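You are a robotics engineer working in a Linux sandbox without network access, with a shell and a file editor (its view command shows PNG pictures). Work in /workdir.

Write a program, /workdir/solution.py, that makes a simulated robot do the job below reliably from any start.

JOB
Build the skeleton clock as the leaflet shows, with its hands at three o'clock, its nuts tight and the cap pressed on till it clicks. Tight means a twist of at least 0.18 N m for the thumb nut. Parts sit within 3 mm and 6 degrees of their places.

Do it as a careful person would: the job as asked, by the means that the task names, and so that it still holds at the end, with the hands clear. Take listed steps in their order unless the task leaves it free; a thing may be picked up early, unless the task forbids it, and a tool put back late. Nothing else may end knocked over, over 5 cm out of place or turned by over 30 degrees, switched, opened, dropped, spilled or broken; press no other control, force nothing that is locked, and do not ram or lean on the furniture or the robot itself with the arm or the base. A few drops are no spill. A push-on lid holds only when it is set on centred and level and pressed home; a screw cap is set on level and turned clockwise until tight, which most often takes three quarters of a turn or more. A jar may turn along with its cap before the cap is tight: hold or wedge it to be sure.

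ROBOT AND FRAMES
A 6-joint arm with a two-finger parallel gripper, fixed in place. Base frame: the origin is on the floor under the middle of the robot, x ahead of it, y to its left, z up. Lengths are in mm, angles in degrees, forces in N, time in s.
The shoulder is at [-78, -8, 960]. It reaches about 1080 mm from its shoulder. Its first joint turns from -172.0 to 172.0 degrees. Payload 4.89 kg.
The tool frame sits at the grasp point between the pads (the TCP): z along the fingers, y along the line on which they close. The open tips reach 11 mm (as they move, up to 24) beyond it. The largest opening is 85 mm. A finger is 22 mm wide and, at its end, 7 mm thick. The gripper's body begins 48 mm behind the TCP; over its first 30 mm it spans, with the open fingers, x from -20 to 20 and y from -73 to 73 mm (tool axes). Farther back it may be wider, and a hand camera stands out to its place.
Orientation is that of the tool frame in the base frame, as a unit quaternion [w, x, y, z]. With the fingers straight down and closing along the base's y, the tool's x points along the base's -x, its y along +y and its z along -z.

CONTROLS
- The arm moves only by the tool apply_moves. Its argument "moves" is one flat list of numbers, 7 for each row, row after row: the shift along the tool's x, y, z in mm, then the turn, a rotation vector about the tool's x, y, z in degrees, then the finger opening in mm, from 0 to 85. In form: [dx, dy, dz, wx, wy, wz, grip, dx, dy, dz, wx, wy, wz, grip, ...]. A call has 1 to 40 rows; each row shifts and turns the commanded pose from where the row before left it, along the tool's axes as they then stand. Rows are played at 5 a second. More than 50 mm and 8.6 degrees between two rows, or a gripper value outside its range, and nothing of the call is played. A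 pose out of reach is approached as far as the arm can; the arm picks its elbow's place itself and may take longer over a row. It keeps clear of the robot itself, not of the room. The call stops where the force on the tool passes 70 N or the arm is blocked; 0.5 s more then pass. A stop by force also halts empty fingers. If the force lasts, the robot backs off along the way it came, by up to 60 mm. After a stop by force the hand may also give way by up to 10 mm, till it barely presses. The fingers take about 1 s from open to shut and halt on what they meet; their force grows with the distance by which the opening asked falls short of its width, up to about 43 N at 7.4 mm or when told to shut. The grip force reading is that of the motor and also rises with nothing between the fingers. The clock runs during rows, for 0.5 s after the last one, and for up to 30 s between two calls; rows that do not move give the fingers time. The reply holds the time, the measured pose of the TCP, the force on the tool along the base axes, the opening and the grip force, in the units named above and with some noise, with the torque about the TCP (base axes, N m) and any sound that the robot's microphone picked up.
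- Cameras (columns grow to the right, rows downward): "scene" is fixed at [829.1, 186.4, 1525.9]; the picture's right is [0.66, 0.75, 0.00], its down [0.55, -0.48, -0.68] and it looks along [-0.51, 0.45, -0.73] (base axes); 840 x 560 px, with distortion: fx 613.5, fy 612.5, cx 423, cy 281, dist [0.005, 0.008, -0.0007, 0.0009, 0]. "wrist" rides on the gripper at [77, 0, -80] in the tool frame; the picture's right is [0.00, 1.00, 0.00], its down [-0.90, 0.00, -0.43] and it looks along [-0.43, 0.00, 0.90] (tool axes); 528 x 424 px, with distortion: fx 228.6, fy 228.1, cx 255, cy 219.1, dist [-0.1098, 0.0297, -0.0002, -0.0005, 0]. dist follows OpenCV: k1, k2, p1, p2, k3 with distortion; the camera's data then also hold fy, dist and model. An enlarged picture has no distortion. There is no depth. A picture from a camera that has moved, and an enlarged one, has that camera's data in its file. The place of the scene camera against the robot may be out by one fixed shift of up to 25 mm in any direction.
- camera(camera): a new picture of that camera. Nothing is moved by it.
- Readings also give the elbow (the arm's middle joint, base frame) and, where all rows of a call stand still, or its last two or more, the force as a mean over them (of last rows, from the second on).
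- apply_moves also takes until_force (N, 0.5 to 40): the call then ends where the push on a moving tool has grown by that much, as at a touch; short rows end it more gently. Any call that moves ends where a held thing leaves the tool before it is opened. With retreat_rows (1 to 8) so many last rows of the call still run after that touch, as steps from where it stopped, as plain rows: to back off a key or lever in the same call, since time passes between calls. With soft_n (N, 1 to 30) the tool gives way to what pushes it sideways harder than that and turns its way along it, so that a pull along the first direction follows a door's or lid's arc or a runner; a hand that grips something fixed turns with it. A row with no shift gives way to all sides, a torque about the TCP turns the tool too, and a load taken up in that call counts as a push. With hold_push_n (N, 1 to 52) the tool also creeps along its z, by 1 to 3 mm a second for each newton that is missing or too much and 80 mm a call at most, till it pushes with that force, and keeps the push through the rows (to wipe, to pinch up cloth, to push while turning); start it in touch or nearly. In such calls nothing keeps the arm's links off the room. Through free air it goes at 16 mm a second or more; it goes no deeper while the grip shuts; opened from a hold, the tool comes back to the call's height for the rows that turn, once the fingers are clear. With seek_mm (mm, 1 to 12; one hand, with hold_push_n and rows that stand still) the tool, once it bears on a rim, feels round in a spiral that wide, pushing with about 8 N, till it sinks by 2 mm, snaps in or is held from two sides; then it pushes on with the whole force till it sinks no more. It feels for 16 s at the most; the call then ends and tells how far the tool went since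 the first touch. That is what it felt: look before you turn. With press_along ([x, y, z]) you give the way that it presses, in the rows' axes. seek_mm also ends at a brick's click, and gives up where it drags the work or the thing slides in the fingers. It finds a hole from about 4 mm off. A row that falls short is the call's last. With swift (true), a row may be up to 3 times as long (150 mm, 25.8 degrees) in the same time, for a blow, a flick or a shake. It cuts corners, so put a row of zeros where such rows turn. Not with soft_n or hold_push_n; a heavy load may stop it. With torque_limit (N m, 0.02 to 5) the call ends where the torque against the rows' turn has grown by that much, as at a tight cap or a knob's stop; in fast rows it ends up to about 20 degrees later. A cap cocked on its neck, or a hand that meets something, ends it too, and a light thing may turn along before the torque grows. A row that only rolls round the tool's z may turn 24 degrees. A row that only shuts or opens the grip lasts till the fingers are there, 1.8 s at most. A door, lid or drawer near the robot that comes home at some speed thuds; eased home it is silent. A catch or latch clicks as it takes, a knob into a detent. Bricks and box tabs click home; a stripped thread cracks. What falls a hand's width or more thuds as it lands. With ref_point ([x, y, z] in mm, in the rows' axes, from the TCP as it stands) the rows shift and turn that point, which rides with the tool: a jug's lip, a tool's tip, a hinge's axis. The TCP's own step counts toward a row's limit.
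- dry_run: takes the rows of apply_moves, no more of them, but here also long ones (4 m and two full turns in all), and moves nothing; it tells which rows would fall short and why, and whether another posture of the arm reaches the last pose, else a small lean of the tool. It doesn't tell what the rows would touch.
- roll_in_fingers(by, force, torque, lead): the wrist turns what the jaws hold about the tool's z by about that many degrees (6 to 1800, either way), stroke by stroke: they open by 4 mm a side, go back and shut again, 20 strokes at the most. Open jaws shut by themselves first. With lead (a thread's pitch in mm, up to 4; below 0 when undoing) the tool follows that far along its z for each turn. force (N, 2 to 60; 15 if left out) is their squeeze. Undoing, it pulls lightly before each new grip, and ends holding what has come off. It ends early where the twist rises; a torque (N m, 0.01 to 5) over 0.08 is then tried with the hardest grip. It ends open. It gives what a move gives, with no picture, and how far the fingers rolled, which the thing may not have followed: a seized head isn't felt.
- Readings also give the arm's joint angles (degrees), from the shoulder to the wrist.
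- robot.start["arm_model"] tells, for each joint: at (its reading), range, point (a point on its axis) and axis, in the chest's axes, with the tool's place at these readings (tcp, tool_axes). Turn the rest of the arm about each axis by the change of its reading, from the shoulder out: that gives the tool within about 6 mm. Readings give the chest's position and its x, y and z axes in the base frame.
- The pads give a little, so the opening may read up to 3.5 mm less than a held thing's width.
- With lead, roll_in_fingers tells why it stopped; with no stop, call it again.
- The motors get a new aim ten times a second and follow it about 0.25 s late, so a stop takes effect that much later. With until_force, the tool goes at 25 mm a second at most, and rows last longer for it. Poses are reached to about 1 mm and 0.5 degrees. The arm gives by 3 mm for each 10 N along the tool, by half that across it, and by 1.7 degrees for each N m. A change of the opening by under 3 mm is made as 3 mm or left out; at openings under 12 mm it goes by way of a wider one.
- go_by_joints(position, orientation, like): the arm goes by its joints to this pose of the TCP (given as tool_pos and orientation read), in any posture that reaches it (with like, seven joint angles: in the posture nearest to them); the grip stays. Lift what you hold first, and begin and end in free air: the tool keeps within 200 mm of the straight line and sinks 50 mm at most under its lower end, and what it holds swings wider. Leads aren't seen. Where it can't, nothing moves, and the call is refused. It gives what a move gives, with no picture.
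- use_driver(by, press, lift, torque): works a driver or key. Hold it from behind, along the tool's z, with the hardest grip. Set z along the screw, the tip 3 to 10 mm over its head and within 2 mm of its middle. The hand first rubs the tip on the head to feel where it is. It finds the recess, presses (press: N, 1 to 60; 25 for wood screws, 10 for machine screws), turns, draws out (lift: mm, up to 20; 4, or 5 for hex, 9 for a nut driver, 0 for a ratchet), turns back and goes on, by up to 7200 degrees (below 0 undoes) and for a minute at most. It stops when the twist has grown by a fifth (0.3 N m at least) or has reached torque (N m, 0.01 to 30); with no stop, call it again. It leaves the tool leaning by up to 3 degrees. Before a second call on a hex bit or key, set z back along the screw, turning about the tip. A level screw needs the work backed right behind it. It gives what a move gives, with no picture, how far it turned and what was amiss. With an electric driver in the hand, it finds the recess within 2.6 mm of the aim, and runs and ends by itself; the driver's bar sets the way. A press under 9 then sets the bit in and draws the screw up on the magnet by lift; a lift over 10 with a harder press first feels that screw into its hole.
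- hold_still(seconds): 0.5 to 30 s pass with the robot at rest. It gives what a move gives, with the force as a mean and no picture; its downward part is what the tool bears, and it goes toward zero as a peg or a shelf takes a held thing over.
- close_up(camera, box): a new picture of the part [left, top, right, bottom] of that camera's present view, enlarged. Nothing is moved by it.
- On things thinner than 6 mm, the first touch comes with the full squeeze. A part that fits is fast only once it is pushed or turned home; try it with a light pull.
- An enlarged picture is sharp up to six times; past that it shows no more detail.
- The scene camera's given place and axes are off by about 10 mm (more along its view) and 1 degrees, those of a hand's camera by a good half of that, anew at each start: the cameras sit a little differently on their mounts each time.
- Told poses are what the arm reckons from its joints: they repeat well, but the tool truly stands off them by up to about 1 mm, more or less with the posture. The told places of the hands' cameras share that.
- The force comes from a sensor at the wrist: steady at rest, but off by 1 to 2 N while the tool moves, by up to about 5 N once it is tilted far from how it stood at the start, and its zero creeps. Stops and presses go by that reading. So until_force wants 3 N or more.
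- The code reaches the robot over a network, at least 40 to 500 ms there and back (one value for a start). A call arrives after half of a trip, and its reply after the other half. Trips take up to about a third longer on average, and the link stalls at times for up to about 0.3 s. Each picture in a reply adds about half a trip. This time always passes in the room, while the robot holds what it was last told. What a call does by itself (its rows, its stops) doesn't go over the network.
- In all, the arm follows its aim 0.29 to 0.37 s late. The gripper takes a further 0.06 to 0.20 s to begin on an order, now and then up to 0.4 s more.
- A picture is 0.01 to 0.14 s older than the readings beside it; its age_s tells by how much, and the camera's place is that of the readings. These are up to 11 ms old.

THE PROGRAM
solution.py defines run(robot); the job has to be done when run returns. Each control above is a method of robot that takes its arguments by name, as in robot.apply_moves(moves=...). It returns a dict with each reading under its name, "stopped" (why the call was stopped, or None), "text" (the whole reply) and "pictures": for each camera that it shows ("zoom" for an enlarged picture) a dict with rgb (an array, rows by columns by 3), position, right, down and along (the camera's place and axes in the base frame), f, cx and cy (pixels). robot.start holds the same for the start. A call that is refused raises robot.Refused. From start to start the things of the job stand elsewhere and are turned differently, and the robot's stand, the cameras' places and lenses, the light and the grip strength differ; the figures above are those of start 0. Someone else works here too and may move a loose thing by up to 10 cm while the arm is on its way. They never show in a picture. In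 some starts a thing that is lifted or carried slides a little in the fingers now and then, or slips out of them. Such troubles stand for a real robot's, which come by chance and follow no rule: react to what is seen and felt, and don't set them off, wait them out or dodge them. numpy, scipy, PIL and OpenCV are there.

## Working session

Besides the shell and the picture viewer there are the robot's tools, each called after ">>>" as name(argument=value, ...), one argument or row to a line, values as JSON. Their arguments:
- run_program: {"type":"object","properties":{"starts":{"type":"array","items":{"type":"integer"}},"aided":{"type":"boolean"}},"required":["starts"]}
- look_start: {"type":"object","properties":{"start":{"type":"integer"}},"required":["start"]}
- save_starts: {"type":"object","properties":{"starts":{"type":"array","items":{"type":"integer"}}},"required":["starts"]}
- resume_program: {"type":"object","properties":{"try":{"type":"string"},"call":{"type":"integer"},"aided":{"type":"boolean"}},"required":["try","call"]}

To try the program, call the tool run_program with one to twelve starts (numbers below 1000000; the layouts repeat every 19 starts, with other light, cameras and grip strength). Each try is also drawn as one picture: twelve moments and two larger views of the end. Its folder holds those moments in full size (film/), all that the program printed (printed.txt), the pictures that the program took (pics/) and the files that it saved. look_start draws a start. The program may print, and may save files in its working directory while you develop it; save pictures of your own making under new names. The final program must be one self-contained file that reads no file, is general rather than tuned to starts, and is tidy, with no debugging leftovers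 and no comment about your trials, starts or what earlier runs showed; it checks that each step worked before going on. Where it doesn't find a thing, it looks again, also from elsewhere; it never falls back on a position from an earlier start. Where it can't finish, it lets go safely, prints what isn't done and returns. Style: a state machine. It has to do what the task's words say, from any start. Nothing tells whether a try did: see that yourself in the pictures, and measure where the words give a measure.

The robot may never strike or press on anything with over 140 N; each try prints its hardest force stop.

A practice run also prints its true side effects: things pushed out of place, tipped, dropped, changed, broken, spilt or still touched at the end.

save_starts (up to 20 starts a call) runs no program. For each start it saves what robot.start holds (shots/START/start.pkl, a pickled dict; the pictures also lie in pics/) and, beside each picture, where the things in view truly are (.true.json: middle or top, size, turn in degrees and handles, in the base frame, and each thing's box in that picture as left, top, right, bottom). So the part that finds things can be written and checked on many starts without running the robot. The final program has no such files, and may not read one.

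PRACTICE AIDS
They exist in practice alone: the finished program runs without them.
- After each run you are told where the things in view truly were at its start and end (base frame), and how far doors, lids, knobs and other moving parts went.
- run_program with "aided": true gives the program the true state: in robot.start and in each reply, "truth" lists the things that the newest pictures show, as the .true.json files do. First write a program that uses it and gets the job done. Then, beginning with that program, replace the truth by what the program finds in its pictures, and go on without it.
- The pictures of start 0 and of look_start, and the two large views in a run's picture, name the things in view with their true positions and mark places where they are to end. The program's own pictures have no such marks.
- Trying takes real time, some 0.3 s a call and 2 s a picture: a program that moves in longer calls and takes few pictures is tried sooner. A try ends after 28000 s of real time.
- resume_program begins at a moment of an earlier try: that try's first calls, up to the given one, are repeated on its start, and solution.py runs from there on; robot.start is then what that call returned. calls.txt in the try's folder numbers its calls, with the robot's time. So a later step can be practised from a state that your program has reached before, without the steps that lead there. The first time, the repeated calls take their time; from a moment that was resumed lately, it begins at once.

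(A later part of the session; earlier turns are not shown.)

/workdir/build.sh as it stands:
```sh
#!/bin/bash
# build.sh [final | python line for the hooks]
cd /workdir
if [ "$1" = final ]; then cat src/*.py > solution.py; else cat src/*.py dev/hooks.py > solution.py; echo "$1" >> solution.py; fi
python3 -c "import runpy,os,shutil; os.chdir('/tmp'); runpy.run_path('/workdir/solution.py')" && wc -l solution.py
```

```bash
cd /workdir && cat src/g_machine*; cat dev/hooks.py
```

```text
# --------------------------------------------------------------------------- the state machine

BENCH_HEIGHT = 740      # about where a work table is looked for; the board's screws then tell
MAX_SETBACKS = 10       # in one step
TIGHT = 0.23            # N m: the 0.18 that is asked for, and the sensor's noise
HARDEST_PRESS = 56
SURVEY_BOX = (120, 45, 390, 262)
SURVEY_ROWS = ((490, 0, (-33, -11, 11, 33)), (630, 0, (33, 11, -11, -33)),
               (770, 8, (-34, -17, 0, 17, 34)))            # distance out, lean, bearings
CALIBRATION_STATIONS = ((0, 0, 270, 0), (0, 0, 270, 100), (0, 0, 270, -100), (0, 0, 140, -100),
                        (0, 0, 140, 0), (0, 0, 140, 100), (-30, 110, 190, 0),
                        (-30, -110, 190, 0))               # out, aside, up and roll
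SIDESTEPS = [*around(1.1, count=5), *around(2.2, count=8)]
WIGGLES = (1.2, -1.2, 2.4, -2.4, 3.6, -3.6, 5, -5)


class State(Enum):
    FIND_BOARD = auto()
    CALIBRATE = auto()
    SURVEY = auto()
    LOCATE = auto()
    GRASP = auto()
    SET_ASIDE = auto()
    ALIGN = auto()
    INSERT = auto()
    START_THREAD = auto()
    RUN_DOWN = auto()
    TIGHTEN = auto()
    RELEASE = auto()
    PRESS = auto()
    VERIFY = auto()
    RECOVER = auto()
    INSPECT = auto()
    GIVE_UP = auto()
    DONE = auto()


@dataclass
class Progress:
    """How the present step stands."""
    setbacks: int = 0
    spin: float = 0                 # the way that its part faces on the board
    height: float = 0               # of a nut on its stud
    tries: int = 0                  # strokes or presses since the part was set on
    tight: bool = False


class Builder:
    """Each state is the method of its name, which returns the next state."""

    def __init__(self, robot):
        self.robot, self.arm = robot, Arm(robot)
        self.eye = Eye(robot, self.arm)
        self.troubles = Trouble, robot.Refused
        scene = robot.start["pictures"]["scene"]
        way = (BENCH_HEIGHT - scene["position"][2]) / scene["along"][2]
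        self.work_bearing = bearing(scene["position"] + way * scene["along"])
        self.board, self.calibrated = None, False
        self.fitted = []                # the pose on the board of each part that is done
        self.loose = []                 # sightings of parts that lie about
        self.shots, self.overview, self.scans = [], [], 0
        self.target, self.close_views, self.hold = None, [], None
        self.spot = None                # where the target is to be put down, if not on the clock
        self.now = Progress()

    def run(self):
        state = State.FIND_BOARD
        while state is not State.DONE:
            try:
                state = getattr(self, state.name.lower())()
            except self.troubles as trouble:
                print(f"{state.name}: {trouble}")
                self.now.setbacks += 1
                state = State.RECOVER
            if self.now.setbacks > MAX_SETBACKS and state is not State.DONE:
                state = State.GIVE_UP

    # ---- what the states share

    @property
    def step(self):
        return STEPS[len(self.fitted)]

    @property
    def table(self):
        return BENCH_HEIGHT if self.board is None else self.board[2, 3]

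    @property
    def pin(self):
        return self.step.pose(self.board, 0)[:3, 3]

    def needed(self):
        return list(dict.fromkeys(step.model for step in STEPS[len(self.fitted):]))

    def clock(self):
        return [Sighting(BOARD, self.board)] + [Sighting(step.model, self.board @ place)
                                                for step, place in zip(STEPS, self.fitted)]

    def relief(self):
        """The known things, but for the part in work."""
        if self.board is None:
            return Relief(self.table, self.table * UP[None])
        others = [thing for thing in self.loose if thing.score > 0.5 and thing is not self.target]
        return Relief(self.table, np.vstack([thing.tops for thing in self.clock() + others]))

    def move(self, goal, grip=None):
        """Rises, travels over everything and ends at the goal or as far above it as is safe."""
        arm = self.arm
        opening = arm.opening if grip is None else max(arm.opening, grip)
        poses = route(arm.aim, goal, self.relief(), min(opening, WIDE_OPEN), arm.load)
        if grip not in (None, arm.grip) and norm(poses[0] - arm.aim) > 1:
            arm.travel(poses[:1])
        arm.travel(poses, grip)

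    def look_from(self, tool):
        self.move(tool, None if self.arm.load else WIDE_OPEN)

    def two_views(self, model, frame, margin):
        views = []
        for aside in (18, -18):
            self.look_from(viewpoint(carry(frame, model.top), 230, aside))
            views.append(self.eye.look_at(model, frame, margin))
        return views

    def scan(self):
        """Pictures of the whole work place, taken from somewhere else each time."""
        offset = (0, 9, -9)[self.scans % 3]
        self.scans += 1
        self.shots = []
        for out, lean, bearings in SURVEY_ROWS:
            for angle in bearings:
                eye = (shift(*SHOULDER[:2], self.table + 380)
                       @ turn(z=self.work_bearing + angle + offset) @ shift(out))
                self.look_from(eye @ turn(y=-lean) @ DOWN @ shift(*-CAMERA[:3, 3]))
                self.shots.append(self.eye.shoot(SURVEY_BOX))

    def screws_from(self, tools, margin):
        """The board's screws as seen from each tool pose, found without trusting its last pose."""
        seen = []
        for tool in tools:
            self.look_from(tool)
            view = self.eye.look(carry(self.board, SCREWS[:, None] + around(margin, count=8)))
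            found = candidates(BOARD, [view], self.board, (-12, 0, 12), within=140)
            found = max([sight(BOARD, self.board, [view], fine=False), *found],
                        key=lambda sighting: sighting.score)
            if found.score > 0.3:
                seen += [(view, *screw) for screw in screws_seen(view, found.pose, 2.5)]
        return seen

    def glance_at_board(self):
        """Renews the board's pose from where the camera is. Returns whether it is in its place."""
        view = self.eye.look(carry(self.board, SCREWS[:, None] + around(10, count=8)))
        seen = [(view, *screw) for screw in screws_seen(view, self.board, 2.5)]
        if seen:
            board, _, misses = fit_board(self.board, seen)
            if misses.max() < 0.6 and (len(seen) > 1 or rate(BOARD, board, [view]) > 0.15):
                self.board = board
                return True
        return rate(BOARD, self.board, [view]) > 0.3

    def follow_board(self):
        """Finds the board again after it has been shifted."""
        middle = carry(self.board, SCREWS.mean(0))
        seen = self.screws_from([viewpoint(middle, 340, aside) for aside in (14, -14)], 100)
        board, _, misses = fit_board(self.board, seen)
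        if len(seen) < 4 or np.median(misses) > 0.7:
            raise Trouble("the backboard is not where it was")
        self.board = board

    def measure_load(self):
        """Renews the held part's place in the fingers. Returns whether it was seen there."""
        arm = self.arm
        view = self.eye.look_at(arm.load.model, arm.part, 10, past_load=False)
        load = fit_in_hand(arm.load, view.camera @ inverse(self.eye.mount), view)
        arm.load = load or arm.load
        return bool(load)

    def height_of_part(self):
        return self.arm.part[2, 3] - self.table

    def turn_nut(self, angle, swing, sink=0, **options):
        """Turns the tool clockwise about the stud, by `swing` a row at most, and then sinks.

        Returns why it stopped and how far it turned."""
        arm, begin = self.arm, self.arm.aim
        if tilt_of(arm.tool @ DOWN) < 1.5 and norm((arm.tool[:3, 3] - self.pin)[:2]) < 0.8:
            poses = [begin @ turn(z=angle * t) for t in span(0, 1, swing / max(abs(angle), 1))]
        else:
            poses = [spun(begin, -angle * t, self.pin + arm.slack)
                     for t in span(0, 1, min(swing, 8) / max(abs(angle), 1))]
        stop = arm.play(poses + [raised(poses[-1], -sink)] * bool(sink), **options)
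        turned = -heading((arm.aim @ inverse(begin))[:3, 0])
        return stop, angle / 2 + wrap(turned - angle / 2)

    def on_pin(self):
        """Looks at the present step's pin. Returns a sighting of its part there, or None."""
        step, model = self.step, self.step.model
        views = self.two_views(model, step.pose(self.board, step.seat, self.now.spin), 12)
        if not self.glance_at_board():
            self.follow_board()
        found = [sight(model, step.pose(self.board, height, self.now.spin), views,
                       (1, 1, 1, 0.3, 0.3, 3)) for height in {step.seat, step.rest or step.seat}]
        least = 0.42 if model is NUT else 0.3       # a bare stud on the dial's bar is like a nut
        if max(sighting.score for sighting in found) < least + 0.1:
            found += candidates(model, views, step.pose(self.board, step.seat),
                                span(0, step.pin[2] - step.seat, 2), within=15, fine=True)
        found = max(found, key=lambda sighting: sighting.score)
        return found if found.score > least else None

    # ---- the states

    def find_board(self):
        self.scan()
        level, found = shift(z=self.table), []
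        for shot in self.shots:
            found += candidates(BOARD, [self.eye.view_of(shot)], level, (-24, -12, 0, 12, 24))
        found = max(found, key=lambda sighting: sighting.score, default=None)
        if not found or found.score < 0.45:
            raise Trouble("the backboard is not seen")
        self.board = pose(rotation((0, 0, heading(found.pose[:3, 0]))), found.pose[:3, 3])
        return State.CALIBRATE

    def calibrate(self):
        """Finds the camera's true place on the gripper from the board's screws."""
        middle = carry(self.board, SCREWS.mean(0))
        tools = [facing_out(middle) @ shift(*place) @ turn(z=roll) @ DOWN
                 for *place, roll in CALIBRATION_STATIONS]
        tools += [viewpoint(middle, 290, *lean) for lean in ((22, 0), (0, 25), (-22, 0))]
        seen = self.screws_from(tools, 25)
        if len(seen) < 24:
            raise Trouble("too few of the backboard's screws are seen")
        misses = fit_board(self.board, seen, calibrate=True)[2]
        seen = [screw for screw, miss in zip(seen, misses) if miss < 1.3]
        if len(seen) < 0.8 * len(misses):
            raise Trouble("the views of the backboard do not agree")
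        self.board, correction, _ = fit_board(self.board, seen, calibrate=True)
        self.eye.mount, self.calibrated = self.eye.mount @ correction, True
        ring = np.vstack([around(radius, 0, 60, (0, 20)) for radius in (165, 180)])
        self.eye.balance(self.shots, carry(self.board, ring))
        return State.SURVEY

    def survey(self):
        """Finds the parts that are still needed."""
        if not self.shots:
            self.scan()
        self.overview, self.shots = [self.eye.view_of(shot) for shot in self.shots], []
        level = shift(z=self.table)
        found = [sighting for model in self.needed()
                 for sighting in candidates(model, self.overview, level, span(0, 21, 3))
                 if sighting.score > LEAST_SCORE and stands_free(sighting, self.overview)]
        self.loose = distinct(found, self.clock())
        return State.LOCATE

    def locate(self):
        """Takes a close look at the next part and chooses how to take it."""
        model, self.target = self.step.model, None
        guess = next((thing for thing in self.loose if thing.model is model), None)
        if not guess:
            raise Trouble(f"the {model.name} is not seen")
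        self.close_views = views = self.two_views(model, guess.pose, 30)
        level = shift(*guess.pose[:2, 3], self.table)
        heights = span(0, 21, 3) + max(0, guess.pose[2, 3] - self.table - 18)
        found = [sight(model, guess.pose, views)]
        for rival in self.needed():
            found += candidates(rival, views, level, heights, within=40, fine=rival is model)
        found = [thing for thing in distinct(found, []) if thing.score > 0.45]
        farther = [thing for thing in self.loose if norm((thing.top - guess.top)[:2]) > 20]
        self.loose = found + distinct(farther, found)
        self.target = next((thing for thing in found if thing.model is model), None)
        if not self.target:
            return State.LOCATE
        self.target.pose = laid_flat(model, self.target.pose, self.table)
        relief = self.relief()
        options = grasps(self.target, relief, views)
        if not options:
            raise Trouble(f"the {model.name} cannot be taken where it lies")
        self.hold, self.spot = best_grasp(options, self.step, self.board, relief), None
        if self.hold is None:
            self.hold, self.spot = staging(self.target, options, relief, self.overview)
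        return State.GRASP

    def grasp(self):
        arm, target = self.arm, self.target
        model = target.model
        above = approach(target, target.pose @ self.hold)
        self.move(above, open_width(model))
        arm.go(above, stride=5, until_force=6)
        view = self.eye.look_at(model, target.pose, 5)
        if showing(model, target.pose, [view], 72):
            frame = refine(model, target.pose, [*self.close_views, view], (1, 1, 1, 2, 2, 2))
            if rate(model, frame, [view]) < 0.3:
                raise Trouble(f"the {model.name} is no longer where it lay")
            target.pose = laid_flat(model, frame, self.table)
        tool = target.pose @ self.hold
        arm.settle(approach(target, tool))
        arm.go(arm.aim @ inverse(approach(target, tool)) @ tool, stride=2.5, until_force=6)
        if norm((arm.tool - tool)[:3, 3]) > 3:
            raise Trouble("the fingers came down on something")
        arm.set_grip(SHUT)
        if abs(arm.opening - (model.width - 1)) > 3:
            raise Trouble(f"the fingers closed to {arm.opening} mm, not on the {model.name}")
        held = inverse(arm.tool) @ target.pose
        arm.load = Load(model, shift(y=-carry(held, (0, 0, model.tip_height + 3))[1]) @ held)
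        self.loose.remove(target)
        return State.ALIGN if self.spot is None else State.SET_ASIDE

    def set_aside(self):
        """Puts the part down on bare table, to take it again in a better way."""
        arm, spot, self.spot = self.arm, self.spot, None
        model = arm.load.model
        if spot is None:
            spot = free_spot(arm.load, arm.tool[:3, 3], self.relief(), self.overview)
        self.move(arm.load.tool_for(spot))
        self.measure_load()
        arm.go(arm.load.tool_for(raised(spot, 22)), stride=5, until_force=6)
        if not arm.lower(self.height_of_part() + 7, force=5):
            raise Trouble(f"the {model.name} does not come to rest on the table")
        self.loose.insert(0, Sighting(model, spot))
        arm.let_go(open_width(model))
        self.now.setbacks += 1
        return State.LOCATE

    def align(self):
        """Carries the part over its pin, and measures the board and the part once more."""
        arm, step = self.arm, self.step
        cost, spin = placing(step, self.board, arm.load, self.relief())
        if cost == math.inf:
            return State.SET_ASIDE
        self.move(arm.load.tool_for(step.pose(self.board, step.pin[2] + 10, spin)))
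        if not self.glance_at_board():
            self.follow_board()
            self.move(arm.load.tool_for(step.pose(self.board, step.pin[2] + 10, spin)))
        if not self.measure_load():
            return State.SET_ASIDE
        if not step.spins:
            spin = heading((inverse(self.board) @ arm.part)[:3, 0])
        hover = arm.load.tool_for(step.pose(self.board, step.pin[2] + 3, spin))
        if (norm((hover - arm.tool)[:2, 3]) > 9 or angle_of(inverse(hover) @ arm.tool) > 16
                or effort(hover, arm.load, self.relief(), open_width(step.model)) == math.inf):
            raise Trouble(f"the {step.model.name} has moved in the fingers")
        arm.settle(hover)
        self.now, arm.snapped = Progress(self.now.setbacks, spin), False
        return State.INSERT

    def insert(self):
        """Lowers the part till it is home; where it catches, tries a little to each side."""
        arm, step = self.arm, self.step
        home = step.rest or step.seat
        sidesteps, wiggles = iter(SIDESTEPS), iter(WIGGLES)
        while True:
            if not arm.lower(self.height_of_part() - home + 2.5):
                arm.lower(3, force=5)
            if self.height_of_part() > home + 1.5:
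                self.measure_load()
            height = self.height_of_part()
            if height <= home + 1.5:
                return State.START_THREAD if step.model is NUT else State.RELEASE
            arm.go(raised(arm.aim, 3.5))
            if step.model.symmetry and height < step.pin[2] - 3:
                wiggle = next(wiggles, None)
                if wiggle is None:
                    raise Trouble(f"the {step.model.name} catches {height - home:.0f} mm too high")
                offset = turn(z=wiggle)
            else:
                sidestep = next(sidesteps, None)
                if sidestep is None:
                    raise Trouble(f"the {step.model.name} does not find its pin")
                offset = shift(*sidestep)
            goal = arm.load.tool_for(step.pose(self.board, height + 1.5, self.now.spin) @ offset)
            arm.go(arm.aim @ inverse(arm.tool) @ goal)

    def start_thread(self):
        """Turns the nut onto its stud, and tries with a light pull that the thread has caught."""
        arm = self.arm
        self.turn_nut(FIRST_TURN, 6)
        low, self.now.height = arm.tool[2, 3], min(self.height_of_part(), self.step.rest)
        arm.go(raised(arm.aim, low + 3 - arm.aim[2, 3]))
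        if arm.tool[2, 3] > low + 1.5:
            raise Trouble("the thread has not caught")
        arm.go(raised(arm.aim, -3))
        arm.let_go(STROKE_OPENING)
        return State.RUN_DOWN

    def run_down(self):
        """Turns the nut, stroke by stroke, till it bears."""
        arm, step, now = self.arm, self.step, self.now
        load, first, last = stroke(step, self.board, self.relief())
        tool = load.tool_for(step.pose(self.board, now.height, first))
        self.move(tool, STROKE_OPENING)
        arm.settle(raised(tool, 12))
        arm.lower(12)
        lead = THREAD_PITCH * (first - last) / 360
        for _ in range(math.ceil((now.height - step.seat + 3) / lead)):
            stop, turned = self.turn_nut(first - last, 16, grip=SHUT, torque_limit=0.15)
            if abs(arm.opening - NUT.width) > 3:
                raise Trouble("the nut is not between the fingers")
            sink = np.clip(THREAD_PITCH * turned / 360, 0, max(now.height - step.seat, 0))
            now.height, now.tries = now.height - sink, now.tries + 1
            self.turn_nut(-turned, 22, sink, grip=STROKE_OPENING)
            if stop and (now.height < step.seat + 2 or turned < 30):
                return State.TIGHTEN
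        raise Trouble("the nut does not come to bear")

    def tighten(self):
        """Turns on in small steps till the twist is there; past it the pads slip on the rim."""
        arm = self.arm
        for _ in range(4):
            zero, twists = arm.twist_about(self.pin), []
            arm.set_grip(SHUT)
            while len(twists) < 10 and sum(twist > TIGHT for twist in twists) < 3:
                self.turn_nut(4, 2)
                twists.append(arm.twist_about(self.pin) - zero)
            if sum(twist > TIGHT for twist in twists) >= 2:
                self.now.tight = True
                return State.RELEASE
            self.turn_nut(-4 * len(twists), 8, grip=STROKE_OPENING)
        raise Trouble("the nut does not get tight")

    def release(self):
        arm, model = self.arm, self.step.model
        if arm.load and model.symmetry:
            self.now.spin = heading((inverse(self.board) @ arm.part)[:3, 0])
        arm.let_go(open_width(model))
        return State.VERIFY

    def press(self):
        """Presses the cap home with the shut finger tips."""
        arm, step = self.arm, self.step
        top, tips = step.pose(self.board, step.rest + 15), shift(z=-finger_reach(SHUT))
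        tool = min((top @ turn(z=spin) @ turn(y=-pitch) @ DOWN @ tips
                    for spin in range(0, 360, 15) for pitch in (0, 6, 12)),
                   key=lambda tool: strain(raised(tool, 20)) + tilt_of(tool @ DOWN))
        self.move(raised(tool, 20))
        arm.set_grip(SHUT)
        arm.settle(raised(tool, 6))
        arm.lower(9, force=6)
        for _ in range(20):
            arm.go(raised(arm.aim, -2))
            if arm.snapped or arm.force[2] > HARDEST_PRESS:
                break
        self.now.tries += 1
        arm.go(raised(tool, 20), stride=10)
        return State.VERIFY

    def verify(self):
        """Looks how the part sits on its pin, and so what is left to do in this step."""
        step, now = self.step, self.now
        found, self.target = self.on_pin(), None
        if not found:
            now.setbacks += 1
            return State.SURVEY
        place = inverse(step.pose(self.board, 0)) @ found.pose
        height, spin = place[2, 3], heading(place[:3, 0])
        centred = norm(place[:2, 3]) < 2 and tilt_of(place) < 6 and height < step.pin[2] - 0.5
        facing = min((abs(wrap(spin - wanted)) for wanted in step.spins), default=0) < 3
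        secured = self.arm.snapped if step.model is CAP else now.tight or step.model is not NUT
        if centred and facing and secured and height < step.seat + 2.4:
            print(f"done: {step.name}")
            self.fitted.append(step.pose(np.eye(4), step.seat, spin))
            self.now = Progress()
            return State.LOCATE if len(self.fitted) < len(STEPS) else State.INSPECT
        now.setbacks += 1
        if centred and step.model is CAP and now.tries < 2:
            return State.PRESS
        if centred and step.model is NUT and (not now.tries or height < step.rest - 1.5):
            now.height = height
            return State.RUN_DOWN
        self.loose.insert(0, found)
        return State.LOCATE

    def recover(self):
        arm = self.arm
        if not self.calibrated:
            self.board = None
            return State.FIND_BOARD
        if arm.load:
            return State.ALIGN
        if arm.grip == SHUT:
            arm.set_grip(open_width(self.step.model))
        return State.VERIFY

    def inspect(self):
        self.move(viewpoint(self.board[:3, 3], 380), WIDE_OPEN)
        return State.DONE

    def give_up(self):
        """Puts down what is held and draws the hand back."""
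        arm = self.arm
        print("not done:", ", ".join(step.name for step in STEPS[len(self.fitted):]))
        with suppress(*self.troubles):
            if arm.load:
                self.set_aside()
        with suppress(*self.troubles):
            if arm.load:
                arm.lower(self.height_of_part(), force=5)
            if arm.grip == SHUT:
                arm.let_go(open_width(self.step.model))
            self.move(raised(arm.aim, 80))
        return State.DONE


def run(robot):
    Builder(robot).run()


# ======== dev hooks (never in the final file)
import sys, pickle, time, traceback, builtins
np.set_printoptions(suppress=True, linewidth=200, precision=2)
LOG = []; NOTES = open('notes.txt', 'w'); CUR = {'state': '', 't': 0, 'truth': None}
def note(*a):
    builtins.print(f"{CUR['t']:7.1f} {CUR['state'][:8]:8}", *a, file=NOTES, flush=True)
def print(*a):
    note('>>', *a)
    if not str(a[0]).startswith('done'): builtins.print(f"{CUR['t']:.0f}", *[str(x)[:110] for x in a], flush=True)
def txt(T): return f"{T[:3,3].round(2)} tilt {tilt_of(T):.1f} yaw {heading(T[:3,0]):.1f}"
KNOWN = {'stopped','text','time_s','tool_pos','orientation','contact_force','ft_torque','grip_width','gripper_force','joint angles','elbow',"joints allow a turn about the tool's z of",'chest position','chest axes','truth','pictures','arm_model','mean force'}
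_read = Arm.read
def read(self, reply):
    _read(self, reply); CUR['t'] = reply['time_s']; CUR['text'] = reply['text']
    extra = {k: v for k, v in reply.items() if k not in KNOWN and not k.startswith('stopped in')}
    if reply['stopped'] or extra or CUR['state'] in VERBOSE:
        b = CUR.get('b'); part = ''
        if self.load and b and b.board is not None and len(b.fitted) < len(STEPS):
            part = 'part ' + txt(inverse(b.step.pose(b.board, 0)) @ self.part)
        note('   z %.1f' % (self.tool[2,3] - (b.table if b else 740)), 'F', self.force, 'Tz', self.torque[2], 'w', self.opening, part, str(reply['stopped'] or '')[:70], extra or '')
Arm.read = read
VERBOSE = {'insert', 'start_thread', 'run_down', 'tighten', 'press', 'grasp'}
_view = Eye.view_of
def view_of(self, shot):
    v = _view(self, shot)
    if not hasattr(shot, 'n'):
        shot.n = len(LOG); LOG.append(dict(state=CUR['state'], t=CUR['t'], step=len(CUR['b'].fitted), jpg=cv2.imencode('.png', shot.picture['rgb'])[1], f=v.focal, c=v.centre, tool=shot.tool, blocks=shot.blocks, mount=self.mount, gain=self.gain, grey=self.grey))
    v.n = shot.n; LOG[shot.n].update(mount=self.mount, gain=self.gain, grey=self.grey)
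    return v
Eye.view_of = view_of
def wrap_state(name):
    f = getattr(Builder, name)
    def g(self):
        CUR['state'] = name; CUR['b'] = self; t0 = time.time(); note('--', self.step.name if len(self.fitted) < len(STEPS) else '', 'pic', len(LOG))
        out = f(self)
        if name == 'calibrate': note('mount', self.eye.mount[:3,3], rotation_vector(inverse(CAMERA) @ self.eye.mount), 'board', txt(self.board), 'gain', self.eye.gain)
        if name == 'survey':
            for s in self.loose: note('  ', s.model.name, txt(s.pose), '%.2f' % s.score)
        if name == 'locate' and self.target: note('  ', self.target.model.name, txt(self.target.pose), '%.2f' % self.target.score, 'lean %.0f' % tilt_of(self.hold @ DOWN), 'posture', np.round(posture(self.target.pose @ self.hold)), 'spot', None if self.spot is None else txt(self.spot))
        if name == 'grasp': note('  target', txt(self.target.pose))
        return out
    setattr(Builder, name, g)
for _s in State:
    if _s is not State.DONE: wrap_state(_s.name.lower())
_op = Builder.on_pin
def on_pin(self):
    f = _op(self); note('  on pin', f and txt(inverse(self.step.pose(self.board, 0)) @ f.pose) + ' %.2f' % f.score); return f
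Builder.on_pin = on_pin
_tr = Arm.travel
def travel(self, poses, grip=None):
    try: _tr(self, poses, grip)
    except Trouble: note('  travel fail: wanted', txt(poses[-1]), 'is', txt(self.tool), 'posture', [tuple(np.round(posture(p))) for p in poses][::3], CUR['text'][-300:].replace('\n', ' ')); raise
Arm.travel = travel
_fb = fit_board
def fit_board(guess, seen, calibrate=False):
    out = _fb(guess, seen, calibrate); d = inverse(guess) @ out[0]
    note('  board n', len(seen), 'moved', d[:3,3], '%.2f' % heading(d[:3,0]), 'miss %.2f max %.2f' % (np.median(out[2]) if seen else 0, max(out[2], default=0))); return out
_fh = fit_in_hand
def fit_in_hand(load, tool, view):
    out = _fh(load, tool, view); LOG[view.n].update(model=load.model.name, before=load.pose, after=out and out.pose)
    note('  in hand pic', view.n, out and ('d %s rot %s score %.2f' % ((out.pose - load.pose)[:3,3], rotation_vector(out.pose @ inverse(load.pose)), rate(load.model, tool @ out.pose, [view])))); return out
def run(robot):
    t0 = time.time()
    try:
        if ONLY: STEPS[:] = [STEPS[i] for i in ONLY]
        b = Builder(robot); b.run()
        builtins.print('end %.0f s, real %.0f s, %d pics, steps %d' % (CUR['t'], time.time() - t0, len(LOG), len(b.fitted)), flush=True)
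    except Exception:
        builtins.print(traceback.format_exc()[-900:], flush=True)
    pickle.dump(LOG, open('views.pkl', 'wb'))
ONLY = None
```

```bash
cd /workdir && ./build.sh && nproc && free -g
```

```text
1882 solution.py
2
               total        used        free      shared  buff/cache   available
Mem:               3           0           3           0           0           3
Swap:              0           0           0
```

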